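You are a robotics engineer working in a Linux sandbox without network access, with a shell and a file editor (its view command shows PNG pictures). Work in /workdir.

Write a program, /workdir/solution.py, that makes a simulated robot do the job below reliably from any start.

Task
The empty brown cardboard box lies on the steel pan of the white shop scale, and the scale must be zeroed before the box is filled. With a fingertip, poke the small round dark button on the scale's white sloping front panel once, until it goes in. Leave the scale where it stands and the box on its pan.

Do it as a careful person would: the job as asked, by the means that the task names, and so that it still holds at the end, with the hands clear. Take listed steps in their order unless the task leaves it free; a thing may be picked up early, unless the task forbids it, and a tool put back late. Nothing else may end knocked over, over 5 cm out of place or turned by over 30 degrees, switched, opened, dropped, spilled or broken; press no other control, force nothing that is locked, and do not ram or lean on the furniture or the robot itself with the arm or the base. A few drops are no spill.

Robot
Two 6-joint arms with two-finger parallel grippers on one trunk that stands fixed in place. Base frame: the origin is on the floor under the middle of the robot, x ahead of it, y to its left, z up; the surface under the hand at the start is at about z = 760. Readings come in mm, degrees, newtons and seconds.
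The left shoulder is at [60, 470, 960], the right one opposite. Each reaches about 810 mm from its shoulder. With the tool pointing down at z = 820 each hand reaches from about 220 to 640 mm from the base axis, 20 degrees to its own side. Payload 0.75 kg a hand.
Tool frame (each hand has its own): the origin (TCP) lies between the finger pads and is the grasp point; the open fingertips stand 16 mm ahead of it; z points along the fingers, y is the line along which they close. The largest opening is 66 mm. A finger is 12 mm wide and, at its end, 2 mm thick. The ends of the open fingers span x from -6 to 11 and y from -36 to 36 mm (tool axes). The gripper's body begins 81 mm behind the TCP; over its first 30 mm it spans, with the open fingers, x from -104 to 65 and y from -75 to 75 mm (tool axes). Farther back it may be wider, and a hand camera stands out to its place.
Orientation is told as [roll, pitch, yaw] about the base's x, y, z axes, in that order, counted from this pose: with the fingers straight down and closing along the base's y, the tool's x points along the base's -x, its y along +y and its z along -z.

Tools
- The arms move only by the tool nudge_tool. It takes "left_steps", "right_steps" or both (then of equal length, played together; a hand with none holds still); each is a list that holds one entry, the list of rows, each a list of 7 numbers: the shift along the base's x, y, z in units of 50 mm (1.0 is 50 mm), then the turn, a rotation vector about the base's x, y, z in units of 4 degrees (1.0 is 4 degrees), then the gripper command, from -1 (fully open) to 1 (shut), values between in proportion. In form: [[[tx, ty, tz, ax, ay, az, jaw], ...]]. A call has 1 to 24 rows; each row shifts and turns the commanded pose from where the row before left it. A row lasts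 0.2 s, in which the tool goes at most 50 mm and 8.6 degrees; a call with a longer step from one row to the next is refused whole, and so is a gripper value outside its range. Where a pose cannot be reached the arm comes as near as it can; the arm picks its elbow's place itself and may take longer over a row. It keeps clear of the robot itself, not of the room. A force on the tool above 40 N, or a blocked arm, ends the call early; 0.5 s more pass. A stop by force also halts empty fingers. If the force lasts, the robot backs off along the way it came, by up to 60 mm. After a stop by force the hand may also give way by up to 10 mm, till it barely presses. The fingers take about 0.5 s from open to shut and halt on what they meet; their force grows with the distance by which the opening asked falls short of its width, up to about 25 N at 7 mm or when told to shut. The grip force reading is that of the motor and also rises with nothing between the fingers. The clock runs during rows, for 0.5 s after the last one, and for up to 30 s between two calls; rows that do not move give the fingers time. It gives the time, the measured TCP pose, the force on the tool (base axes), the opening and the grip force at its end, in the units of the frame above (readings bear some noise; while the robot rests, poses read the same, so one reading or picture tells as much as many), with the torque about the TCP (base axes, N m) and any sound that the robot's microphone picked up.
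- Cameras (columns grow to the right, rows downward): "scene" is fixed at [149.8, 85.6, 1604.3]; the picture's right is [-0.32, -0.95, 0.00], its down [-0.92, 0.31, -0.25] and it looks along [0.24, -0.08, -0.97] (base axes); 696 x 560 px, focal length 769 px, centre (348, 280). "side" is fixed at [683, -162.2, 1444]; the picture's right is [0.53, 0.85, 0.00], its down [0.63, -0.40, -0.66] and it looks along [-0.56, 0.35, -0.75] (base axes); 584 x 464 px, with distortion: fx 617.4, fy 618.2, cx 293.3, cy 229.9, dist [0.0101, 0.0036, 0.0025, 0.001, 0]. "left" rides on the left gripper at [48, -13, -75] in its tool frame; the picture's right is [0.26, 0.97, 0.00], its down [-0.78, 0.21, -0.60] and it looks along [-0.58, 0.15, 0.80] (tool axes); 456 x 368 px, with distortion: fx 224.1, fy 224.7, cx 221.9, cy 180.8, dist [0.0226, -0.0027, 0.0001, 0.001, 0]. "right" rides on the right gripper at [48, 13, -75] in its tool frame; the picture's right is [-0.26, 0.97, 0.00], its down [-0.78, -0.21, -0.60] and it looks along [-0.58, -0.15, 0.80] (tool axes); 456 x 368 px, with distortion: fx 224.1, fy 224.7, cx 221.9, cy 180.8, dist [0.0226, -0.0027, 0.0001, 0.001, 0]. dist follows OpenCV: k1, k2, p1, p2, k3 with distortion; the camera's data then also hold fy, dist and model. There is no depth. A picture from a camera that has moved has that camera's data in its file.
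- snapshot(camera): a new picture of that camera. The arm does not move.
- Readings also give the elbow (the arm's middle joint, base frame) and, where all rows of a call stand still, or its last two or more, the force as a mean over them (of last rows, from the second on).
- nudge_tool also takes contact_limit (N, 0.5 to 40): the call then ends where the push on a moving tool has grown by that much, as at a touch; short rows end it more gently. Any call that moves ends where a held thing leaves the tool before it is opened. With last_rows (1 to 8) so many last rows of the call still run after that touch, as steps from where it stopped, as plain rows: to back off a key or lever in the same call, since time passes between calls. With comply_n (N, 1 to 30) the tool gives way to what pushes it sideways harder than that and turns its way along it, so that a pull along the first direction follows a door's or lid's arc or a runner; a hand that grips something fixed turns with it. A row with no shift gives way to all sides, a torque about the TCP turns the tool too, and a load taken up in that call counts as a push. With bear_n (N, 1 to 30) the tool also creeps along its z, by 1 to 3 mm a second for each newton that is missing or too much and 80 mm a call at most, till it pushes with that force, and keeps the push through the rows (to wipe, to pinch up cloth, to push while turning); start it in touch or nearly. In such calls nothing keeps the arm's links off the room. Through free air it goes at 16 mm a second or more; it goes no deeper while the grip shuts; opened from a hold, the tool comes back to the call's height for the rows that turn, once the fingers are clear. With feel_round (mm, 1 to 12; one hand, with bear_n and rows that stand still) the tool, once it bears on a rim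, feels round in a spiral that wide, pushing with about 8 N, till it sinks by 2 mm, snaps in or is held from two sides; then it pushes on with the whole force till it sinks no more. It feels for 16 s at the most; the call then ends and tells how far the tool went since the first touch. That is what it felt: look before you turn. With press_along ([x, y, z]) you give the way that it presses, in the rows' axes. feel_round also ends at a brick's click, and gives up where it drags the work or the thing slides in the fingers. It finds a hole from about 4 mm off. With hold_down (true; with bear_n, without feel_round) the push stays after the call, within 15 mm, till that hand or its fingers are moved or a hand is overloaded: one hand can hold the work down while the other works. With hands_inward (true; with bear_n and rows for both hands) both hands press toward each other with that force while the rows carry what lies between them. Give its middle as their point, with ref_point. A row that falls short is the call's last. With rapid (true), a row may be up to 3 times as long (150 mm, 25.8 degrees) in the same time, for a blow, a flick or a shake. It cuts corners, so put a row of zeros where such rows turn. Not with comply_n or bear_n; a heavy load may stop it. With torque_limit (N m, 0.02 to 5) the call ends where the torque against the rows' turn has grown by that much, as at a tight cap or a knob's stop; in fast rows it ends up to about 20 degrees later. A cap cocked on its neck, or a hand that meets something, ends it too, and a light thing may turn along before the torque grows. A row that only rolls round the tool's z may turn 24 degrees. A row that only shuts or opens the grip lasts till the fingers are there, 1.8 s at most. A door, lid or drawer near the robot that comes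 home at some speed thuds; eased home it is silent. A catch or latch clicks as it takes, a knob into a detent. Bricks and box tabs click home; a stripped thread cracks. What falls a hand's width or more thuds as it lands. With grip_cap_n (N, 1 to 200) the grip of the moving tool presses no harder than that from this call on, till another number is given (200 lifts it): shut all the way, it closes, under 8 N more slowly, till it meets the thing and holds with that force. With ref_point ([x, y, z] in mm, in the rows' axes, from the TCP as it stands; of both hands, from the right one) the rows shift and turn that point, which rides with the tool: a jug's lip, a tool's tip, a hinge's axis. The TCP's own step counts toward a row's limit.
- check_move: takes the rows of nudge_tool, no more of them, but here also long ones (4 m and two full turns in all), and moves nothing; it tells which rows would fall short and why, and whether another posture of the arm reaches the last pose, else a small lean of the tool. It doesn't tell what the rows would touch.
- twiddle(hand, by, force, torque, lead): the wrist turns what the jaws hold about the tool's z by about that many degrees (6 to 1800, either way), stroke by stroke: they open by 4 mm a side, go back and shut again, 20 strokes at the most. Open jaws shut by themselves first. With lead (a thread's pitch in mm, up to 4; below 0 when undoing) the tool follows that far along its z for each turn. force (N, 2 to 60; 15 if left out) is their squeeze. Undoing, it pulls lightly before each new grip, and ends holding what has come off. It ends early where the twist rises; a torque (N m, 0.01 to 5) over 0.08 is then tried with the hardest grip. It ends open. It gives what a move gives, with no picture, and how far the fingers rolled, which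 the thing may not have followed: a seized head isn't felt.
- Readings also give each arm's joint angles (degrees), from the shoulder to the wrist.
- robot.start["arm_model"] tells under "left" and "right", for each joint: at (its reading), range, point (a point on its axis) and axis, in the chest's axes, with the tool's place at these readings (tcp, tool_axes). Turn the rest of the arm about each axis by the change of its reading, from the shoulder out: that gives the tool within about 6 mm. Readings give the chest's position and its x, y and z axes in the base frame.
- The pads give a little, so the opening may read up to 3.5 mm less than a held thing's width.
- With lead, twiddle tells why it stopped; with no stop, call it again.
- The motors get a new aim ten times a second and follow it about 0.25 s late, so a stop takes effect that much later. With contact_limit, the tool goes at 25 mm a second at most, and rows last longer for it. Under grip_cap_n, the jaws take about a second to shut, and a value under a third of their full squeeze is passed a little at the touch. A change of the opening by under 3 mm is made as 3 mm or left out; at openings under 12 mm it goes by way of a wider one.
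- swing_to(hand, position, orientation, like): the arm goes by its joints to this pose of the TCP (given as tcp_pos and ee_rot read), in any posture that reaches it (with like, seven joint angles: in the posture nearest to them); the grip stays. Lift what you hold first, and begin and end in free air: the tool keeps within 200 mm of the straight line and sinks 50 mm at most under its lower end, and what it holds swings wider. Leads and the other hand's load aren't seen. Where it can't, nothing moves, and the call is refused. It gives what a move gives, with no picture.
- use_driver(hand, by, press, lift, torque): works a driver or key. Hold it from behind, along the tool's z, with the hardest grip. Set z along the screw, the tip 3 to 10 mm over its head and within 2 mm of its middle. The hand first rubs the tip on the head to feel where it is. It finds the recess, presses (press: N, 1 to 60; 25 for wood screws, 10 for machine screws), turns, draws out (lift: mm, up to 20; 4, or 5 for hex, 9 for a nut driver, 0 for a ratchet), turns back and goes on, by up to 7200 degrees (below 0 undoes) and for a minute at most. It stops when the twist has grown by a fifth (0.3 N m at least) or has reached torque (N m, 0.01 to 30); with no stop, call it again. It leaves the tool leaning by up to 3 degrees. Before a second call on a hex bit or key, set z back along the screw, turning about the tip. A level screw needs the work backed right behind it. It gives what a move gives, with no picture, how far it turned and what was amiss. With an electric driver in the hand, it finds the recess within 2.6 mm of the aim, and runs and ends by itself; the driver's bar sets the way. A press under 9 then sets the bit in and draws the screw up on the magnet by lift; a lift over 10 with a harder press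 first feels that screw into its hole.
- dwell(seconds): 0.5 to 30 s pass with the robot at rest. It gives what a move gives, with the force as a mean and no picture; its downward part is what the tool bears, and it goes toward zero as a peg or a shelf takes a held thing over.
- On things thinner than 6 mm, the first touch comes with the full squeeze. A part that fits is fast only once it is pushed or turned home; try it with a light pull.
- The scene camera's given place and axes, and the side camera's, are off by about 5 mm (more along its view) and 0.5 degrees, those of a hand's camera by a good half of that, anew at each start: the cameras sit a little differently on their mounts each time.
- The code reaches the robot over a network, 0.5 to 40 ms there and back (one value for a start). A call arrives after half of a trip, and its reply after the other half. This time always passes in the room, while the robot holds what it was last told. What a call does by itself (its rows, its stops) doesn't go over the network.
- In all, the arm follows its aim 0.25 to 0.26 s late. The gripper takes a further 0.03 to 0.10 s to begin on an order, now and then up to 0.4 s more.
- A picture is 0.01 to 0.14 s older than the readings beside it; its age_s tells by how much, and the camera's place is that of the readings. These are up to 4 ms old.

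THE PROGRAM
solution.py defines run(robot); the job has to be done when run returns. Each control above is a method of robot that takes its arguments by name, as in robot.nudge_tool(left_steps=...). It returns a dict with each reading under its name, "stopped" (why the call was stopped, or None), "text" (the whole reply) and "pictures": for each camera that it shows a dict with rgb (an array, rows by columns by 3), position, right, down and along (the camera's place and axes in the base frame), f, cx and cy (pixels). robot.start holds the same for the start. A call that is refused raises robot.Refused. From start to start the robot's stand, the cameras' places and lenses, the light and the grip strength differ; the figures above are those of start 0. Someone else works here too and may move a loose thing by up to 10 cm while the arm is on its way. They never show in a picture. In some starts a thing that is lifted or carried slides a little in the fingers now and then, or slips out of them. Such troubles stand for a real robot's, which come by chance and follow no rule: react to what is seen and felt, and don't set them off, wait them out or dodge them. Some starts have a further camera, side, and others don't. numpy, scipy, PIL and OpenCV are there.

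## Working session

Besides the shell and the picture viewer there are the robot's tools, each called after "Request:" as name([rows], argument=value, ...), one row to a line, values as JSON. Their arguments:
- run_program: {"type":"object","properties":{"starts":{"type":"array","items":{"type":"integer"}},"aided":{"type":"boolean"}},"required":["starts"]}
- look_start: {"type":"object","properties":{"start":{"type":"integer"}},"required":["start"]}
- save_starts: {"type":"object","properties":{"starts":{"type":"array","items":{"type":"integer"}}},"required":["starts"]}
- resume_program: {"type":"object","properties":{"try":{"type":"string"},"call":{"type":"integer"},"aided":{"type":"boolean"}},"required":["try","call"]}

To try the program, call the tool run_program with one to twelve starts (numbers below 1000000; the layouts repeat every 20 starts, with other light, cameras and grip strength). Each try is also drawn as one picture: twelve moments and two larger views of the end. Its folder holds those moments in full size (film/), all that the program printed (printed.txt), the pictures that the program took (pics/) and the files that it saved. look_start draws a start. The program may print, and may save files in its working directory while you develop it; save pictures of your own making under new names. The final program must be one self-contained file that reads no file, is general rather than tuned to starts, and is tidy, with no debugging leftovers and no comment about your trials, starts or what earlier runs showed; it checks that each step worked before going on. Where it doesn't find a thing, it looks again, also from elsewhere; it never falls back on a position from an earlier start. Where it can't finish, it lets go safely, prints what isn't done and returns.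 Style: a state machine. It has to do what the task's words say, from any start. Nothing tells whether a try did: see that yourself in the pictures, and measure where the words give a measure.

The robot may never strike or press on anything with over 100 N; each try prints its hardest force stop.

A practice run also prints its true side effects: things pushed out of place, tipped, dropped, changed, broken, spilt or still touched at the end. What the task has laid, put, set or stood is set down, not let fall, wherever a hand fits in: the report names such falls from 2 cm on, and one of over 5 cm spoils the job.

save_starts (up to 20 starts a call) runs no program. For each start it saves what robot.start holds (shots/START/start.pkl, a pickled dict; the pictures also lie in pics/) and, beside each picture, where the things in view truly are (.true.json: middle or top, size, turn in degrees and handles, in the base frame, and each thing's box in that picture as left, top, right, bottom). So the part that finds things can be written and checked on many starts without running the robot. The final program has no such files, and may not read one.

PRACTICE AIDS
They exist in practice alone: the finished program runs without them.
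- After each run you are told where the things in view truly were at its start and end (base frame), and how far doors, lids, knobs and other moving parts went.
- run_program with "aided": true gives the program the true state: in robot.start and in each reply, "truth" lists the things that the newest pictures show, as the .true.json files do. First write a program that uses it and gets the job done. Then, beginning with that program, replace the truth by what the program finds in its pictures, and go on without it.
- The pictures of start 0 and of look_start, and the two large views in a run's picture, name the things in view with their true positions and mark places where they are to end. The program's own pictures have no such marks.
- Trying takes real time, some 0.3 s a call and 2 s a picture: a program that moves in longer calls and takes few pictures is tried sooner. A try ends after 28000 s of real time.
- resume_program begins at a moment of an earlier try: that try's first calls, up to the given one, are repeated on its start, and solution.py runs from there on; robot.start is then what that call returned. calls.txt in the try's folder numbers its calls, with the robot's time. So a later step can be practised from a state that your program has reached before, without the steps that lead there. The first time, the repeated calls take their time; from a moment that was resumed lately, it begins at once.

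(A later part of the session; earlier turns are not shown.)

```bash
cd /workdir; cat > solution.py <<'E'
import numpy as np, pickle
from scipy.spatial.transform import Rotation as Ro
R0=np.diag([-1.,1,-1])
def pose(r,h): return np.array(r[h+'_tcp_pos']), Ro.from_euler('xyz',r[h+'_ee_rot'],degrees=True).as_matrix()@R0
def rows(dp,dr,jaw,step=40,ast=7):
    n=int(max(1,np.ceil(np.linalg.norm(dp)/step),np.ceil(np.linalg.norm(dr)/ast)))
    return [list(map(float,[*(dp/n/50),*(dr/n/4),jaw])) for _ in range(n)]
def run(robot):
    log=[];out=[]
    st={'r':robot.start}
    def rec(tag,r):
        st['r']=r; log.append((tag,r))
    def snap(tag,c):
        r=robot.snapshot(camera=c); log.append((tag,r))
    def plan(h,p,eul,jaw):
        p0,Rm=pose(st['r'],h)
        Rt=Ro.from_euler('xyz',eul,degrees=True).as_matrix()@R0
        dr=Ro.from_matrix(Rt@Rm.T).as_rotvec(degrees=True)
        return {h+'_steps':[rows(np.array(p)-p0,dr,jaw)]}
    def go(tag,h,p,eul,jaw,**k):
        rec(tag,robot.nudge_tool(**plan(h,p,eul,jaw),**k))
    b=[t for t in robot.start['truth'] if 'tare' in t['name']][0]
    B=np.array(b['handles'][0]);ax=np.array(b['axis']);ax/=np.linalg.norm(ax)
    go('park','right',[200,-180,1080],[0,0,0],-1)
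    log.append(('check',robot.check_move(**plan('left',B,[0,-31,0],1))))
    log.append(('check',robot.check_move(**plan('left',B+[150,0,0],[0,-31,0],1))))
    go('disp','left',[B[0]+10,80,1060],[0,-55,0],-1); snap('s_before','left')
    for d in (130,70,40,28):
        go('d%d'%d,'left',B-ax*(16+d),[0,-31,0],1); snap('s_d%d'%d,'left')
    p,_=pose(st['r'],'left')
    rec('push',robot.nudge_tool(left_steps=[rows(B-ax*(16-16)-p,np.zeros(3),1,step=2.5)],contact_limit=7))
    r=st['r']; print(r['t'],np.round(np.array(r['left_tcp_pos'])+16*ax-B,1),r['stopped'] and r['stopped'][:18],r.get('heard'),[t['now'] for t in r.get('truth',[]) if 'tare' in t['name']])
    snap('s_touch','left')
    rec('back',robot.nudge_tool(left_steps=[rows(-ax*100,np.zeros(3),1)]))
    go('disp','left',[B[0]+10,80,1060],[0,-55,0],-1); snap('s_after','left')
    pickle.dump((B,log),open('log.pkl','wb'))
E
```

```text
(no output)
```

Request:
run_program(starts=[1,3,8,9,10,15], aided=true)

```text
start 1: the program ran to its end; ended at 14 s after 18 calls; force stops 0; side effects: none; picture: runs/005_start1/film.png
truly, at the start (base frame, mm): shop scale tare button middle [516.0, 20.0, 824.0], slid to -0.0 (shut 0.0, open 2.0); box lid middle [690.0, 84.0, 913.0], turned to -0.0 degrees (shut 0.0, open 98.0); box lid middle [516.0, -434.0, 1129.0], turned to -0.0 degrees (shut 0.0, open 98.0); takeaway box middle [512.0, -434.0, 1111.0], turned 176.0 degrees; order box middle [690.0, 80.0, 894.0], turned -90.0 degrees; box lid middle [520.0, -453.0, 1001.0], turned to -0.0 degrees (shut 0.0, open 98.0); box lid middle [519.0, -444.0, 936.0], turned to -0.0 degrees (shut 0.0, open 98.0); box lid middle [518.0, -458.0, 1065.0], turned to -0.0 degrees (shut 0.0, open 98.0); shop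 scale middle [670.0, 80.0, 970.0], turned -90.0 degrees; box lid middle [517.0, -427.0, 1194.0], turned to -0.0 degrees (shut 0.0, open 98.0); takeaway box middle [514.0, -458.0, 1046.0], turned 177.0 degrees; takeaway box middle [516.0, -453.0, 982.0], turned 176.0 degrees; takeaway box middle [515.0, -444.0, 918.0], turned 177.0 degrees; box lid middle [520.0, -453.0, 872.0], turned to -0.0 degrees (shut 0.0, open 98.0); takeaway box middle [516.0, -453.0, 853.0], turned 178.0 degrees; box lid middle [522.0, -446.0, 808.0], turned to -0.0 degrees (shut 0.0, open 98.0)
truly, at the end (base frame, mm): shop scale tare button middle [516.0, 20.0, 824.0], slid to -0.0 (shut 0.0, open 2.0); box lid middle [690.0, 84.0, 913.0], turned to -0.0 degrees (shut 0.0, open 98.0); shop scale middle [670.0, 80.0, 970.0], turned -90.0 degrees; box lid middle [516.0, -434.0, 1129.0], turned to -0.0 degrees (shut 0.0, open 98.0); lid right corner tab middle [683.0, 318.0, 763.0], turned to 0.0 degrees (shut 85.0, open 0.0); box lid middle [517.0, -427.0, 1194.0], turned to -0.0 degrees (shut 0.0, open 98.0); takeaway box middle [512.0, -434.0, 1111.0], turned 176.0 degrees; lid right corner tab middle [677.0, 323.0, 761.0], turned to 0.0 degrees (shut 85.0, open 0.0); box lid middle [518.0, -458.0, 1065.0], turned to -0.0 degrees (shut 0.0, open 98.0); box lid middle [520.0, -453.0, 1001.0], turned to -0.0 degrees (shut 0.0, open 98.0); takeaway box middle [514.0, -458.0, 1046.0], turned 177.0 degrees; box lid middle [519.0, -444.0, 936.0], turned to -0.0 degrees (shut 0.0, open 98.0); takeaway box middle [516.0, -453.0, 982.0], turned 176.0 degrees
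truly, parts that move: shop scale tare button slides from 0 (shut) to 2 (open) mm: -0 at the start, -0 to 2 on the way, -0 at the end; box lid turns from 0 (shut) to 98 (open) degrees: -0 at the start, -0 to -0 on the way, -0 at the end; box lid turns from 0 (shut) to 98 (open) degrees: -0 at the start, -0 to -0 on the way, -0 at the end; box lid turns from 0 (shut) to 98 (open) degrees: -0 at the start, -0 to -0 on the way, -0 at the end; box lid turns from 0 (shut) to 98 (open) degrees: -0 at the start, -0 to -0 on the way, -0 at the end; box lid turns from 0 (shut) to 98 (open) degrees: -0 at the start, -0 to -0 on the way, -0 at the end; box lid turns from 0 (shut) to 98 (open) degrees: -0 at the start, -0 to -0 on the way, -0 at the end; box lid turns from 0 (shut) to 98 (open) degrees: -0 at the start, -0 to -0 on the way, -0 at the end
11.4 [ 2.8 -0.9 -2.7] stopped in row 15  click [2.0]

start 3: the program ran to its end; ended at 14 s after 18 calls; force stops 0; side effects: none; picture: runs/005_start3/film.png
truly, at the start (base frame, mm): shop scale tare button middle [416.0, 20.0, 824.0], slid to -0.0 (shut 0.0, open 2.0); box lid middle [590.0, 84.0, 913.0], turned to -0.0 degrees (shut 0.0, open 98.0); order box middle [590.0, 81.0, 894.0], turned -90.0 degrees; shop scale middle [570.0, 80.0, 970.0], turned -90.0 degrees; box lid middle [416.0, -434.0, 1129.0], turned to -0.0 degrees (shut 0.0, open 98.0); box lid middle [418.0, -427.0, 1194.0], turned to -0.0 degrees (shut 0.0, open 98.0); box lid middle [418.0, -458.0, 1065.0], turned to -0.0 degrees (shut 0.0, open 98.0); box lid middle [421.0, -453.0, 1001.0], turned to -0.0 degrees (shut 0.0, open 98.0); takeaway box middle [415.0, -458.0, 1046.0], turned 177.0 degrees; box lid middle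 [419.0, -444.0, 936.0], turned to -0.0 degrees (shut 0.0, open 98.0); lid right corner tab middle [583.0, 318.0, 763.0], turned to 0.0 degrees (shut 85.0, open 0.0); lid right corner tab middle [577.0, 323.0, 761.0], turned to 0.0 degrees (shut 85.0, open 0.0); box lid middle [420.0, -453.0, 872.0], turned to -0.0 degrees (shut 0.0, open 98.0); box lid middle [422.0, -446.0, 808.0], turned to -0.0 degrees (shut 0.0, open 98.0)
truly, at the end (base frame, mm): shop scale tare button middle [416.0, 20.0, 824.0], slid to -0.0 (shut 0.0, open 2.0); box lid middle [590.0, 84.0, 913.0], turned to -0.0 degrees (shut 0.0, open 98.0); shop scale middle [570.0, 80.0, 970.0], turned -90.0 degrees; box lid middle [416.0, -434.0, 1129.0], turned to -0.0 degrees (shut 0.0, open 98.0); box lid middle [418.0, -427.0, 1194.0], turned to -0.0 degrees (shut 0.0, open 98.0); box lid middle [418.0, -458.0, 1065.0], turned to -0.0 degrees (shut 0.0, open 98.0); box lid middle [421.0, -453.0, 1001.0], turned to -0.0 degrees (shut 0.0, open 98.0); box lid middle [419.0, -444.0, 936.0], turned to -0.0 degrees (shut 0.0, open 98.0); box lid middle [420.0, -453.0, 872.0], turned to -0.0 degrees (shut 0.0, open 98.0); lid right corner tab middle [583.0, 318.0, 763.0], turned to 0.0 degrees (shut 85.0, open 0.0); lid right corner tab middle [577.0, 323.0, 761.0], turned to 0.0 degrees (shut 85.0, open 0.0); box lid middle [422.0, -446.0, 808.0], turned to -0.0 degrees (shut 0.0, open 98.0)
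truly, parts that move: shop scale tare button slides from 0 (shut) to 2 (open) mm: -0 at the start, -0 to -0 on the way, -0 at the end; box lid turns from 0 (shut) to 98 (open) degrees: -0 at the start, -0 to -0 on the way, -0 at the end; box lid turns from 0 (shut) to 98 (open) degrees: -0 at the start, -0 to -0 on the way, -0 at the end; box lid turns from 0 (shut) to 98 (open) degrees: -0 at the start, -0 to -0 on the way, -0 at the end; box lid turns from 0 (shut) to 98 (open) degrees: -0 at the start, -0 to -0 on the way, -0 at the end; box lid turns from 0 (shut) to 98 (open) degrees: -0 at the start, -0 to -0 on the way, -0 at the end; box lid turns from 0 (shut) to 98 (open) degrees: -0 at the start, -0 to -0 on the way, -0 at the end; lid right corner tab turns from 85 (shut) to 0 (open) degrees: 0 at the start, 0 to 0 on the way, 0 at the end
11.2 [ 3.3 -0.2 -5.7] stopped in row 17  click [-0.0]

start 8: the program ran to its end; ended at 11 s after 18 calls; force stops 0; side effects: none; picture: runs/005_start8/film.png
truly, at the start (base frame, mm): shop scale tare button middle [466.0, 20.0, 824.0], slid to -0.0 (shut 0.0, open 2.0); box lid middle [640.0, 84.0, 913.0], turned to -0.0 degrees (shut 0.0, open 98.0); order box middle [640.0, 80.0, 894.0], turned -90.0 degrees; shop scale middle [620.0, 80.0, 970.0], turned -90.0 degrees; box lid middle [468.0, -458.0, 1065.0], turned to -0.0 degrees (shut 0.0, open 98.0); box lid middle [470.0, -453.0, 1001.0], turned to -0.0 degrees (shut 0.0, open 98.0); takeaway box middle [464.0, -458.0, 1046.0], turned 177.0 degrees; box lid middle [469.0, -444.0, 936.0], turned to -0.0 degrees (shut 0.0, open 98.0); lid right corner tab middle [627.0, 323.0, 761.0], turned to 0.0 degrees (shut 85.0, open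 0.0); lid right corner tab middle [633.0, 318.0, 763.0], turned to 0.0 degrees (shut 85.0, open 0.0)
truly, at the end (base frame, mm): shop scale tare button middle [466.0, 20.0, 824.0], slid to -0.0 (shut 0.0, open 2.0); box lid middle [640.0, 84.0, 913.0], turned to -0.0 degrees (shut 0.0, open 98.0); order box middle [640.0, 80.0, 894.0], turned -90.0 degrees; shop scale middle [620.0, 80.0, 970.0], turned -90.0 degrees; box lid middle [468.0, -433.0, 1129.0], turned to -0.0 degrees (shut 0.0, open 98.0); takeaway box middle [464.0, -433.0, 1111.0], turned 175.0 degrees; box lid middle [468.0, -458.0, 1065.0], turned to -0.0 degrees (shut 0.0, open 98.0); box lid middle [470.0, -453.0, 1001.0], turned to -0.0 degrees (shut 0.0, open 98.0); box lid middle [469.0, -444.0, 936.0], turned to -0.0 degrees (shut 0.0, open 98.0); lid right corner tab middle [633.0, 318.0, 763.0], turned to 0.0 degrees (shut 85.0, open 0.0); lid right corner tab middle [627.0, 323.0, 761.0], turned to 0.0 degrees (shut 85.0, open 0.0); box lid middle [470.0, -453.0, 872.0], turned to -0.0 degrees (shut 0.0, open 98.0)
truly, parts that move: shop scale tare button slides from 0 (shut) to 2 (open) mm: -0 at the start, -0 to -0 on the way, -0 at the end; box lid turns from 0 (shut) to 98 (open) degrees: -0 at the start, -0 to -0 on the way, -0 at the end; box lid turns from 0 (shut) to 98 (open) degrees: -0 at the start, -0 to -0 on the way, -0 at the end; box lid turns from 0 (shut) to 98 (open) degrees: -0 at the start, -0 to -0 on the way, -0 at the end; box lid turns from 0 (shut) to 98 (open) degrees: -0 at the start, -0 to -0 on the way, -0 at the end; lid right corner tab turns from 85 (shut) to 0 (open) degrees: 0 at the start, 0 to 0 on the way, 0 at the end; lid right corner tab turns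 from 85 (shut) to 0 (open) degrees: 0 at the start, 0 to 0 on the way, 0 at the end; box lid turns from 0 (shut) to 98 (open) degrees: -0 at the start, -0 to -0 on the way, -0 at the end
8.3 [-12.1   0.9  22.7] stopped in row 3 ( None [-0.0]

start 9: the program ran to its end; ended at 13 s after 18 calls; force stops 0; side effects: none; picture: runs/005_start9/film.png
truly, at the start (base frame, mm): shop scale tare button middle [416.0, 20.0, 824.0], slid to -0.0 (shut 0.0, open 2.0); box lid middle [590.0, 84.0, 913.0], turned to -0.0 degrees (shut 0.0, open 98.0); order box middle [590.0, 80.0, 894.0], turned -90.0 degrees; shop scale middle [570.0, 80.0, 970.0], turned -90.0 degrees; box lid middle [416.0, -434.0, 1129.0], turned to -0.0 degrees (shut 0.0, open 98.0); takeaway box middle [413.0, -427.0, 1175.0], turned 177.0 degrees; box lid middle [417.0, -427.0, 1194.0], turned to -0.0 degrees (shut 0.0, open 98.0); box lid middle [418.0, -458.0, 1065.0], turned to -0.0 degrees (shut 0.0, open 98.0); box lid middle [420.0, -453.0, 1001.0], turned to -0.0 degrees (shut 0.0, open 98.0); box lid middle [419.0, -444.0, 936.0], turned to -0.0 degrees (shut 0.0, open 98.0); takeaway box middle [416.0, -453.0, 982.0], turned 176.0 degrees; takeaway box middle [415.0, -444.0, 918.0], turned 177.0 degrees; box lid middle [420.0, -453.0, 872.0], turned to -0.0 degrees (shut 0.0, open 98.0); lid right corner tab middle [577.0, 323.0, 761.0], turned to 0.0 degrees (shut 85.0, open 0.0); lid right corner tab middle [583.0, 318.0, 763.0], turned to 0.0 degrees (shut 85.0, open 0.0); takeaway box middle [416.0, -453.0, 853.0], turned 178.0 degrees
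truly, at the end (base frame, mm): shop scale tare button middle [416.0, 20.0, 824.0], slid to -0.0 (shut 0.0, open 2.0); box lid middle [590.0, 84.0, 913.0], turned to -0.0 degrees (shut 0.0, open 98.0); order box middle [590.0, 80.0, 894.0], turned -90.0 degrees; shop scale middle [570.0, 80.0, 970.0], turned -90.0 degrees; box lid middle [416.0, -434.0, 1129.0], turned to -0.0 degrees (shut 0.0, open 98.0); box lid middle [417.0, -427.0, 1194.0], turned to -0.0 degrees (shut 0.0, open 98.0); takeaway box middle [413.0, -427.0, 1175.0], turned 177.0 degrees; box lid middle [418.0, -458.0, 1065.0], turned to -0.0 degrees (shut 0.0, open 98.0); box lid middle [420.0, -453.0, 1001.0], turned to -0.0 degrees (shut 0.0, open 98.0); box lid middle [419.0, -444.0, 936.0], turned to -0.0 degrees (shut 0.0, open 98.0); box lid middle [420.0, -453.0, 872.0], turned to -0.0 degrees (shut 0.0, open 98.0); lid right corner tab middle [583.0, 318.0, 763.0], turned to 0.0 degrees (shut 85.0, open 0.0); lid right corner tab middle [577.0, 323.0, 761.0], turned to 0.0 degrees (shut 85.0, open 0.0); box lid middle [422.0, -446.0, 808.0], turned to -0.0 degrees (shut 0.0, open 98.0)
truly, parts that move: shop scale tare button slides from 0 (shut) to 2 (open) mm: -0 at the start, -0 to 2 on the way, -0 at the end; box lid turns from 0 (shut) to 98 (open) degrees: -0 at the start, -0 to -0 on the way, -0 at the end; box lid turns from 0 (shut) to 98 (open) degrees: -0 at the start, -0 to -0 on the way, -0 at the end; box lid turns from 0 (shut) to 98 (open) degrees: -0 at the start, -0 to -0 on the way, -0 at the end; box lid turns from 0 (shut) to 98 (open) degrees: -0 at the start, -0 to -0 on the way, -0 at the end; box lid turns from 0 (shut) to 98 (open) degrees: -0 at the start,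 -0 to -0 on the way, -0 at the end; box lid turns from 0 (shut) to 98 (open) degrees: -0 at the start, -0 to -0 on the way, -0 at the end; box lid turns from 0 (shut) to 98 (open) degrees: -0 at the start, -0 to -0 on the way, -0 at the end
10.1 [-0.9 -1.4 -1.7] stopped in row 12  click [2.0]

start 10: the program ran to its end; ended at 14 s after 18 calls; force stops 0; side effects: none; picture: runs/005_start10/film.png
truly, at the start (base frame, mm): shop scale tare button middle [516.0, 20.0, 824.0], slid to -0.0 (shut 0.0, open 2.0); box lid middle [519.0, -444.0, 936.0], turned to -0.0 degrees (shut 0.0, open 98.0); box lid middle [521.0, -453.0, 1001.0], turned to -0.0 degrees (shut 0.0, open 98.0); takeaway box middle [513.0, -434.0, 1111.0], turned 176.0 degrees; box lid middle [516.0, -434.0, 1129.0], turned to -0.0 degrees (shut 0.0, open 98.0); box lid middle [518.0, -458.0, 1065.0], turned to -0.0 degrees (shut 0.0, open 98.0); takeaway box middle [515.0, -458.0, 1046.0], turned 177.0 degrees; takeaway box middle [514.0, -427.0, 1175.0], turned 177.0 degrees; box lid middle [518.0, -427.0, 1194.0], turned to -0.0 degrees (shut 0.0, open 98.0); box lid middle [520.0, -453.0, 872.0], turned to -0.0 degrees (shut 0.0, open 98.0); box lid middle [690.0, 84.0, 913.0], turned to -0.0 degrees (shut 0.0, open 98.0); order box middle [690.0, 81.0, 894.0], turned -90.0 degrees; box lid middle [522.0, -446.0, 808.0], turned to -0.0 degrees (shut 0.0, open 98.0); shop scale middle [670.0, 80.0, 970.0], turned -90.0 degrees
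truly, at the end (base frame, mm): shop scale tare button middle [516.0, 20.0, 824.0], slid to -0.0 (shut 0.0, open 2.0); box lid middle [690.0, 84.0, 913.0], turned to -0.0 degrees (shut 0.0, open 98.0); order box middle [690.0, 81.0, 894.0], turned -90.0 degrees; shop scale middle [670.0, 80.0, 970.0], turned -90.0 degrees; box lid middle [516.0, -434.0, 1129.0], turned to -0.0 degrees (shut 0.0, open 98.0); takeaway box middle [513.0, -434.0, 1111.0], turned 176.0 degrees; box lid middle [518.0, -427.0, 1194.0], turned to -0.0 degrees (shut 0.0, open 98.0); box lid middle [518.0, -458.0, 1065.0], turned to -0.0 degrees (shut 0.0, open 98.0); takeaway box middle [514.0, -427.0, 1175.0], turned 177.0 degrees; box lid middle [521.0, -453.0, 1001.0], turned to -0.0 degrees (shut 0.0, open 98.0); takeaway box middle [515.0, -458.0, 1046.0], turned 177.0 degrees; box lid middle [519.0, -444.0, 936.0], turned to -0.0 degrees (shut 0.0, open 98.0)
truly, parts that move: shop scale tare button slides from 0 (shut) to 2 (open) mm: -0 at the start, -0 to 2 on the way, -0 at the end; box lid turns from 0 (shut) to 98 (open) degrees: -0 at the start, -0 to -0 on the way, -0 at the end; box lid turns from 0 (shut) to 98 (open) degrees: -0 at the start, -0 to -0 on the way, -0 at the end; box lid turns from 0 (shut) to 98 (open) degrees: -0 at the start, -0 to -0 on the way, -0 at the end; box lid turns from 0 (shut) to 98 (open) degrees: -0 at the start, -0 to -0 on the way, -0 at the end; box lid turns from 0 (shut) to 98 (open) degrees: -0 at the start, -0 to -0 on the way, -0 at the end; box lid turns from 0 (shut) to 98 (open) degrees: -0 at the start, -0 to -0 on the way, -0 at the end; box lid turns from 0 (shut) to 98 (open) degrees: -0 at the start, -0 to -0 on the way, -0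 at the end
11.0 [ 2.8 -3.1  0.1] stopped in row 14  click [2.0]

start 15: the program ran to its end; ended at 12 s after 18 calls; force stops 0; side effects: none; picture: runs/005_start15/film.png
truly, at the start (base frame, mm): shop scale tare button middle [466.0, 20.0, 824.0], slid to -0.0 (shut 0.0, open 2.0); box lid middle [640.0, 84.0, 913.0], turned to -0.0 degrees (shut 0.0, open 98.0); shop scale middle [620.0, 80.0, 970.0], turned -90.0 degrees; order box middle [640.0, 80.0, 894.0], turned -90.0 degrees; box lid middle [469.0, -444.0, 936.0], turned to -0.0 degrees (shut 0.0, open 98.0); box lid middle [470.0, -453.0, 1001.0], turned to -0.0 degrees (shut 0.0, open 98.0); takeaway box middle [462.0, -434.0, 1111.0], turned 176.0 degrees; box lid middle [470.0, -453.0, 872.0], turned to -0.0 degrees (shut 0.0, open 98.0); box lid middle [466.0, -434.0, 1129.0], turned to -0.0 degrees (shut 0.0, open 98.0); box lid middle [468.0, -458.0, 1065.0], turned to -0.0 degrees (shut 0.0, open 98.0); takeaway box middle [466.0, -453.0, 853.0], turned 178.0 degrees; box lid middle [472.0, -446.0, 808.0], turned to -0.0 degrees (shut 0.0, open 98.0); box lid middle [467.0, -427.0, 1194.0], turned to -0.0 degrees (shut 0.0, open 98.0); takeaway box middle [468.0, -446.0, 789.0], turned 176.0 degrees
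truly, at the end (base frame, mm): shop scale tare button middle [466.0, 20.0, 824.0], slid to -0.0 (shut 0.0, open 2.0); box lid middle [640.0, 84.0, 913.0], turned to -0.0 degrees (shut 0.0, open 98.0); shop scale middle [620.0, 80.0, 970.0], turned -90.0 degrees; box lid middle [466.0, -434.0, 1129.0], turned to -0.0 degrees (shut 0.0, open 98.0); takeaway box middle [462.0, -434.0, 1111.0], turned 176.0 degrees; box lid middle [467.0, -427.0, 1194.0], turned to -0.0 degrees (shut 0.0, open 98.0); box lid middle [468.0, -458.0, 1065.0], turned to -0.0 degrees (shut 0.0, open 98.0); box lid middle [470.0, -453.0, 1001.0], turned to -0.0 degrees (shut 0.0, open 98.0); lid right corner tab middle [633.0, 318.0, 763.0], turned to 0.0 degrees (shut 85.0, open 0.0); lid right corner tab middle [627.0, 323.0, 761.0], turned to 0.0 degrees (shut 85.0, open 0.0); box lid middle [469.0, -444.0, 936.0], turned to -0.0 degrees (shut 0.0, open 98.0); box lid middle [470.0, -453.0, 872.0], turned to -0.0 degrees (shut 0.0, open 98.0)
truly, parts that move: shop scale tare button slides from 0 (shut) to 2 (open) mm: -0 at the start, -0 to -0 on the way, -0 at the end; box lid turns from 0 (shut) to 98 (open) degrees: -0 at the start, -0 to -0 on the way, -0 at the end; box lid turns from 0 (shut) to 98 (open) degrees: -0 at the start, -0 to -0 on the way, -0 at the end; box lid turns from 0 (shut) to 98 (open) degrees: -0 at the start, -0 to -0 on the way, -0 at the end; box lid turns from 0 (shut) to 98 (open) degrees: -0 at the start, -0 to -0 on the way, -0 at the end; box lid turns from 0 (shut) to 98 (open) degrees: -0 at the start, -0 to -0 on the way, -0 at the end; box lid turns from 0 (shut) to 98 (open) degrees: -0 at the start, -0 to -0 on the way, -0 at the end; box lid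 turns from 0 (shut) to 98 (open) degrees: -0 at the start, -0 to -0 on the way, -0 at the end
8.9 [-12.7   1.7  16.2] stopped in row 4 ( None [-0.0]
```

```bash
cd /workdir; cat > m3.py <<'E'
import pickle,sys,cv2,numpy as np
rowsI=[]
for d in sys.argv[2:]:
    B,log=pickle.load(open(f'runs/{d}/log.pkl','rb'))
    ims=[]
    for tag,r in log:
        if tag.startswith('s_'):
            im=r['pictures']['left']['rgb'][:,:,::-1]
            im=im[130:290,115:275] if tag in('s_before','s_after') else im[30:190,142:302]
            im=cv2.resize(im,(256,256),interpolation=cv2.INTER_CUBIC);cv2.putText(im,d[4:]+tag[1:],(3,14),0,0.5,(0,0,255),1);ims.append(im)
    rowsI.append(np.hstack(ims))
cv2.imwrite(sys.argv[1],np.vstack(rowsI))
E
python3 m3.py v/a.png 005_start{1,3,8,9,10,15}
python3 - <<'E'
import pickle,numpy as np
ax=np.array([.51,0,-.86])
for s in (1,3,8,9,10,15):
    B,log=pickle.load(open(f'runs/005_start{s}/log.pkl','rb'))
    print('start',s)
    for tag,r in log:
        if tag=='check' and s==1: print({k:v for k,v in r.items() if k in('text','stopped')}, list(r)[:8])
        if tag[0]=='d' and tag!='disp' or tag in('push','back'):
            print('  ',tag,r['t'],np.round(np.array(r['left_tcp_pos'])+16*ax-B,1),r['left_ee_rot'],r['left_force'],'Fax %.1f'%(np.array(r['left_force'])@ax),r.get('heard'))
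E
```

```text
start 1
{'stopped': None, 'text': 'every row is in reach'} ['stopped', 'text', 'every row is in reach', 'truth', 'pictures']
{'stopped': None, 'text': 'left hand would fall short: row 8, 9, 10 (row 8: joint 2 at its end (1 is at the shoulder); short by 41.0 mm and 3.0 degrees; no clear posture reaches the last pose from here)'} ['stopped', 'text', 'left hand would fall short', 'truth', 'pictures']
   d130 5.2 [-62.2   2.7 113.8] [0.1, -32.3, 0.5] [-12.9, 21.7, -5.2] Fax -2.1 None
   d70 6.1 [-40.8   1.5  59.5] [0.4, -30.3, -0.3] [-13.4, 19.0, -1.2] Fax -5.8 None
   d40 7.0 [-20.9  -0.9  33.7] [-0.2, -30.6, 0.1] [-13.7, 17.0, 1.4] Fax -8.2 None
   d28 7.8 [-14.6  -0.5  23.9] [0.1, -30.8, 0.2] [-15.8, 19.7, 0.3] Fax -8.3 None
   push 11.4 [ 2.8 -0.9 -2.7] [0.2, -31.3, 0.1] [16.2, -21.7, 3.2] Fax 5.5 click
   back 12.6 [-46.2  -3.2  71.3] [1.0, -30.9, -0.4] [14.3, -21.8, -1.5] Fax 8.6 None
start 3
   d130 4.7 [-64.6   3.3 106.7] [0.4, -31.6, -0.2] [-6.6, 20.2, -2.5] Fax -1.2 None
   d70 5.7 [-42.6  -0.8  59.3] [0.7, -30.5, -0.4] [-9.0, 18.6, 1.1] Fax -5.5 None
   d40 6.4 [-20.2   0.5  36.3] [0.0, -31.1, -0.1] [-8.1, 13.2, 1.9] Fax -5.8 None
   d28 7.2 [-13.5   0.   23. ] [0.0, -31.1, -0.2] [-8.6, 15.3, 3.1] Fax -7.1 None
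   push 11.2 [ 3.3 -0.2 -5.7] [0.1, -31.1, -0.2] [0.5, 0.9, -0.7] Fax 0.9 click
   back 12.3 [-47.3  -1.1  68.2] [1.2, -30.5, -0.4] [5.6, -12.7, -4.8] Fax 7.0 None
start 8
   d130 4.7 [-63.5   2.1 108. ] [-0.1, -31.8, -0.3] [-8.7, 19.6, -4.2] Fax -0.8 None
   d70 5.6 [-41.9  -1.   60. ] [0.4, -30.6, -0.2] [-10.4, 18.6, 0.8] Fax -6.0 None
   d40 6.4 [-19.5   0.8  30.2] [0.1, -30.5, 0.2] [-11.6, 17.9, 1.6] Fax -7.3 None
   d28 7.2 [-12.2  -0.7  27.6] [-0.9, -31.4, 0.2] [-2.6, 2.2, 4.3] Fax -5.0 None
   push 8.3 [-12.1   0.9  22.7] [-0.1, -31.4, -0.1] [-3.1, 4.3, -3.3] Fax 1.3 None
   back 9.5 [-63.   -1.8  97.8] [1.7, -30.7, -0.8] [-0.7, 2.9, -7.3] Fax 5.9 None
start 9
   d130 4.8 [-64.9   2.5 107.7] [0.7, -31.9, -0.6] [-6.3, 18.8, -3.8] Fax 0.1 None
   d70 5.7 [-41.8  -1.5  61.5] [0.3, -30.5, -0.5] [-5.0, 8.7, 1.3] Fax -3.7 None
   d40 6.5 [-21.8  -0.7  40.3] [-0.9, -31.2, 0.5] [1.3, -5.4, 5.5] Fax -4.1 None
   d28 7.2 [-14.5   4.6  17.8] [1.0, -30.5, -0.4] [-9.5, 17.0, 2.0] Fax -6.6 None
   push 10.1 [-0.9 -1.4 -1.7] [0.9, -30.4, -0.3] [-0.2, 0.5, -0.2] Fax 0.1 click
   back 11.2 [-50.6  -4.1  74.1] [1.7, -30.3, -0.7] [8.5, -19.5, -2.5] Fax 6.5 None
start 10
   d130 5.0 [-61.8   1.8 116.3] [0.1, -32.3, -0.1] [-14.8, 23.3, -4.8] Fax -3.4 None
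   d70 6.0 [-42.2   2.   61.4] [0.6, -30.4, -0.1] [-14.8, 21.1, -1.0] Fax -6.7 None
   d40 6.8 [-21.5  -0.1  32.4] [-0.1, -30.6, 0.1] [-14.3, 21.5, 0.7] Fax -7.9 None
   d28 7.6 [-14.6  -0.2  22.9] [-0.1, -30.9, 0.2] [-17.2, 21.0, 1.2] Fax -9.8 None
   push 11.0 [ 2.8 -3.1  0.1] [-0.3, -31.4, 0.1] [18.6, -24.8, 4.3] Fax 5.8 click
   back 12.2 [-48.7  -2.2  73.4] [0.8, -30.8, -0.5] [15.7, -22.1, -1.5] Fax 9.3 None
start 15
   d130 5.0 [-65.9  -0.8 114.4] [-0.2, -32.2, 0.2] [-8.8, 19.5, -3.2] Fax -1.7 None
   d70 5.9 [-38.2   2.1  59.8] [0.2, -30.7, 0.2] [-10.2, 18.0, 0.9] Fax -6.0 None
   d40 6.8 [-19.9  -1.5  35.1] [-0.2, -30.8, 0.2] [-6.2, 8.8, 3.1] Fax -5.8 None
   d28 7.6 [-13.6  -0.7  24.8] [-0.4, -31.0, 0.0] [-5.8, 9.0, 3.3] Fax -5.8 None
   push 8.9 [-12.7   1.7  16.2] [0.6, -30.9, -0.4] [-2.0, 5.0, -2.3] Fax 1.0 None
   back 10.0 [-62.3  -3.   91.8] [1.5, -30.7, -0.8] [11.3, -19.9, -2.3] Fax 7.7 None
```

View /workdir/v/a.png

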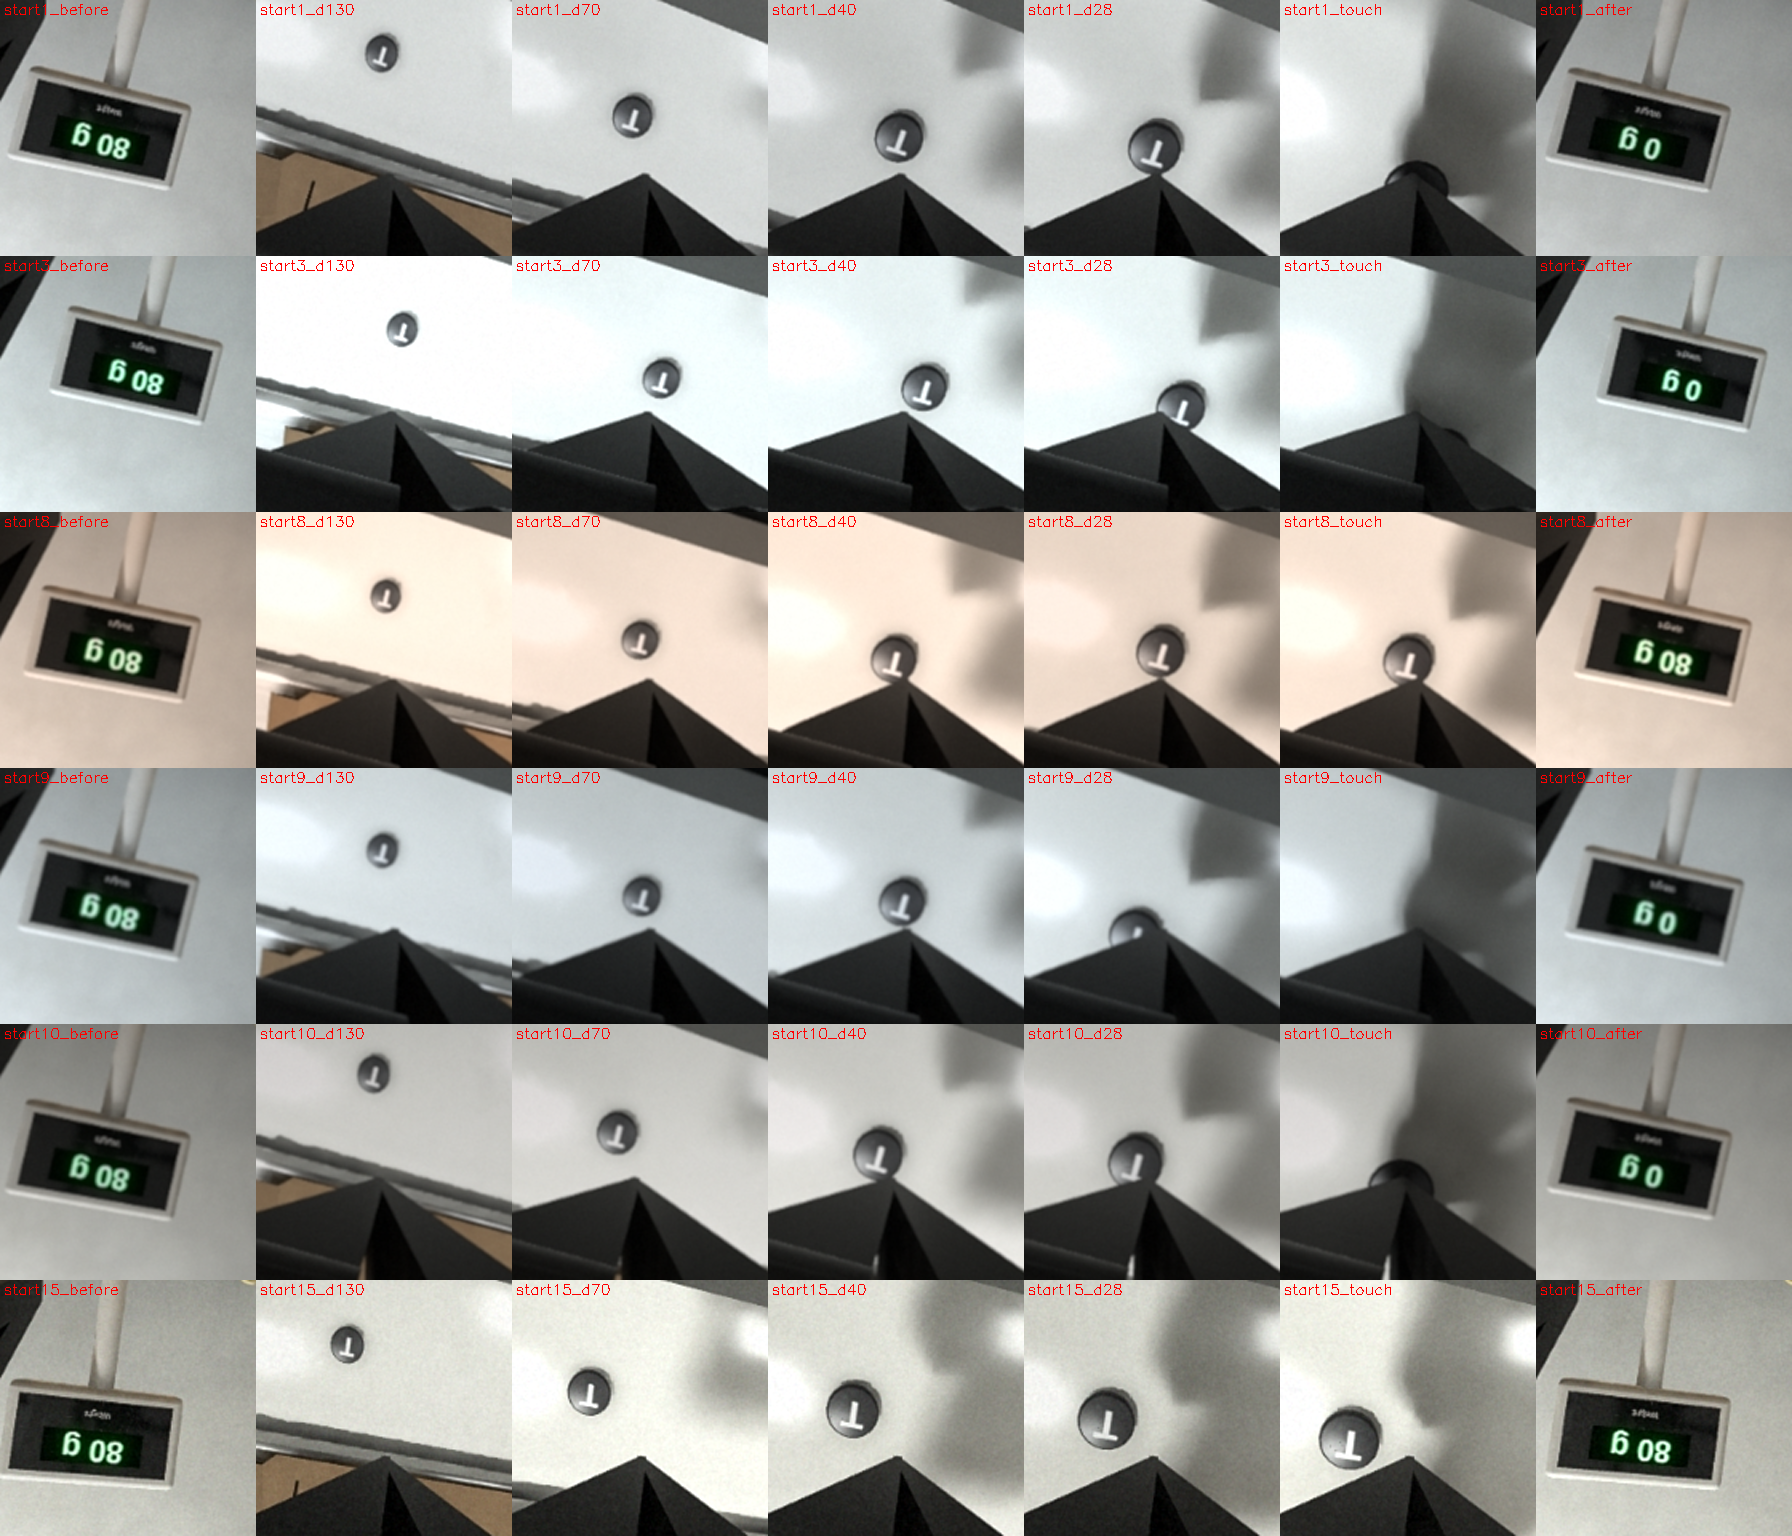

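```bash
cd /workdir; cat > solution.py <<'E'
import numpy as np, pickle
from scipy.spatial.transform import Rotation as Ro
R0=np.diag([-1.,1,-1])
def pose(r,h): return np.array(r[h+'_tcp_pos']), Ro.from_euler('xyz',r[h+'_ee_rot'],degrees=True).as_matrix()@R0
def rows(dp,dr,jaw,step=40,ast=7):
    n=int(max(1,np.ceil(np.linalg.norm(dp)/step),np.ceil(np.linalg.norm(dr)/ast)))
    return [list(map(float,[*(dp/n/50),*(dr/n/4),jaw])) for _ in range(n)]
def run(robot):
    cmd={h:pose(robot.start,h) for h in('left','right')}
    b=[t for t in robot.start['truth'] if 'tare' in t['name']][0]
    B=np.array(b['handles'][0]);ax=np.array(b['axis']);ax/=np.linalg.norm(ax)
    def show(tag,r):
        p,R=pose(r,'left')
        print(tag,r['t'],np.round(p-cmd['left'][0],1),r['left_ee_rot'],'Fax %.1f'%(np.array(r['left_force'])@ax),r['stopped'] or '')
    def go(tag,h,p,eul,jaw,step=40,**k):
        p0,Rm=cmd[h]
        Rt=Ro.from_euler('xyz',eul,degrees=True).as_matrix()@R0
        dr=Ro.from_matrix(Rt@Rm.T).as_rotvec(degrees=True)
        r=robot.nudge_tool(**{h+'_steps':[rows(np.array(p)-p0,dr,jaw,step)]},**k);cmd[h]=(np.array(p,float),Rt)
        show(tag,r)
    go('park','right',[200,-180,1080],[0,0,0],-1)
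    for step in (40,5):
        go('d160','left',B-ax*176,[0,-31,0],1)
        for d in (110,70,45,30):
            go('step%d d%d'%(step,d),'left',B-ax*(16+d),[0,-31,0],1,step)
            if d in(70,30): show('   dwell',robot.dwell(seconds=1))
    go('lat+3','left',B-ax*(16+26)+[0,3,0],[0,-31,0],1,2.5)
    go('lat+3','left',B-ax*(16+22)+[0,3,0],[0,-31,0],1,2.5)
    go('lat-3','left',B-ax*(16+18)+[0,-3,0],[0,-31,0],1,2.5)
    go('lat-3','left',B-ax*(16+14)+[0,-3,0],[0,-31,0],1,2.5)
    show('   dwell',robot.dwell(seconds=3))
E
```

```text
(no output)
```

Request:
run_program(starts=[9], aided=true)

```text
start 9: the program ran to its end; ended at 29 s after 20 calls; force stops 0; side effects: none; picture: runs/006_start9/film.png
truly, at the start (base frame, mm): shop scale tare button middle [416.0, 20.0, 824.0], slid to -0.0 (shut 0.0, open 2.0); box lid middle [590.0, 84.0, 913.0], turned to -0.0 degrees (shut 0.0, open 98.0); order box middle [590.0, 80.0, 894.0], turned -90.0 degrees; shop scale middle [570.0, 80.0, 970.0], turned -90.0 degrees; box lid middle [416.0, -434.0, 1129.0], turned to -0.0 degrees (shut 0.0, open 98.0); takeaway box middle [413.0, -427.0, 1175.0], turned 177.0 degrees; box lid middle [417.0, -427.0, 1194.0], turned to -0.0 degrees (shut 0.0, open 98.0); box lid middle [418.0, -458.0, 1065.0], turned to -0.0 degrees (shut 0.0, open 98.0); box lid middle [420.0, -453.0, 1001.0], turned to -0.0 degrees (shut 0.0, open 98.0); box lid middle [419.0, -444.0, 936.0], turned to -0.0 degrees (shut 0.0, open 98.0); takeaway box middle [416.0, -453.0, 982.0], turned 176.0 degrees; takeaway box middle [415.0, -444.0, 918.0], turned 177.0 degrees; box lid middle [420.0, -453.0, 872.0], turned to -0.0 degrees (shut 0.0, open 98.0); lid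 right corner tab middle [577.0, 323.0, 761.0], turned to 0.0 degrees (shut 85.0, open 0.0); lid right corner tab middle [583.0, 318.0, 763.0], turned to 0.0 degrees (shut 85.0, open 0.0); takeaway box middle [416.0, -453.0, 853.0], turned 178.0 degrees
truly, at the end (base frame, mm): shop scale tare button middle [416.0, 20.0, 824.0], slid to -0.0 (shut 0.0, open 2.0); shop scale middle [570.0, 80.0, 970.0], turned -90.0 degrees; order box middle [590.0, 80.0, 894.0], turned -90.0 degrees; box lid middle [590.0, 84.0, 913.0], turned to -0.0 degrees (shut 0.0, open 98.0); box lid middle [416.0, -434.0, 1129.0], turned to -0.0 degrees (shut 0.0, open 98.0); box lid middle [417.0, -427.0, 1194.0], turned to -0.0 degrees (shut 0.0, open 98.0); takeaway box middle [413.0, -427.0, 1175.0], turned 177.0 degrees; box lid middle [418.0, -458.0, 1065.0], turned to -0.0 degrees (shut 0.0, open 98.0); lid right corner tab middle [583.0, 318.0, 763.0], turned to 0.0 degrees (shut 85.0, open 0.0); box lid middle [420.0, -453.0, 1001.0], turned to -0.0 degrees (shut 0.0, open 98.0); lid right corner tab middle [577.0, 323.0, 761.0], turned to 0.0 degrees (shut 85.0, open 0.0); box lid middle [419.0, -444.0, 936.0], turned to -0.0 degrees (shut 0.0, open 98.0); box lid middle [420.0, -453.0, 872.0], turned to -0.0 degrees (shut 0.0, open 98.0); box lid middle [422.0, -446.0, 808.0], turned to -0.0 degrees (shut 0.0, open 98.0)
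truly, parts that move: shop scale tare button slides from 0 (shut) to 2 (open) mm: -0 at the start, -0 to -0 on the way, -0 at the end; box lid turns from 0 (shut) to 98 (open) degrees: -0 at the start, -0 to -0 on the way, -0 at the end; box lid turns from 0 (shut) to 98 (open) degrees: -0 at the start, -0 to -0 on the way, -0 at the end; box lid turns from 0 (shut) to 98 (open) degrees: -0 at the start, -0 to -0 on the way, -0 at the end; box lid turns from 0 (shut) to 98 (open) degrees: -0 at the start, -0 to -0 on the way, -0 at the end; box lid turns from 0 (shut) to 98 (open) degrees: -0 at the start, -0 to -0 on the way, -0 at the end; box lid turns from 0 (shut) to 98 (open) degrees: -0 at the start, -0 to -0 on the way, -0 at the end; box lid turns from 0 (shut) to 98 (open) degrees: -0 at the start, -0 to -0 on the way, -0 at the end
park 1.4 [-0.2 -0.1  0.1] [0.5, 0.5, -0.1] Fax 1.4 
d160 2.9 [-1.1  3.  -1.9] [0.4, -30.5, -0.3] Fax -1.2 
step40 d110 3.8 [-1.1 -1.   4.6] [-0.6, -31.3, -0.1] Fax -4.2 
step40 d70 4.7 [-2.6 -0.2  5.1] [-0.5, -31.3, -0.2] Fax -4.2 
   dwell 6.2 [-2.3 -0.1  3.5] [-0.4, -31.3, -0.3] Fax -4.2 
step40 d45 6.9 [-3.8  1.7  5.7] [-0.4, -31.3, -0.2] Fax -4.2 
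step40 d30 7.6 [-3.9  3.1  3.6] [-0.1, -31.1, -0.3] Fax -4.4 
   dwell 9.1 [-3.7  3.3  3.1] [-0.1, -31.1, -0.3] Fax -4.7 
d160 10.4 [ -0.3   1.  -19.5] [2.2, -30.6, -1.3] Fax 7.1 
step5 d110 12.9 [-1.  -1.4  6.1] [-0.6, -31.3, -0.1] Fax -4.9 
step5 d70 15.2 [-0.8 -0.1  4.4] [-0.2, -31.2, -0.3] Fax -4.1 
   dwell 16.7 [-0.3  0.1  3.8] [-0.3, -31.2, -0.3] Fax -5.0 
step5 d45 18.4 [-3.1  0.   4.2] [-0.2, -31.2, -0.4] Fax -4.6 
step5 d30 19.5 [-3.1  2.4  0.4] [0.2, -30.9, -0.5] Fax -6.1 
   dwell 21.0 [-2.8  2.1  0.4] [0.2, -31.0, -0.5] Fax -5.3 
lat+3 22.1 [-1.5 -1.1  4.6] [-0.4, -31.2, -0.2] Fax -3.0 
lat+3 23.0 [-1.6 -0.6  5.8] [-0.6, -31.3, -0.1] Fax -4.0 
lat-3 24.1 [-2.1  2.9  1.3] [-0.1, -31.1, -0.2] Fax -5.7 
lat-3 25.0 [-3.4  2.9  1.3] [0.2, -31.0, -0.3] Fax -5.8 
   dwell 28.5 [-2.9  2.4  1.4] [0.1, -31.0, -0.3] Fax -4.7
```

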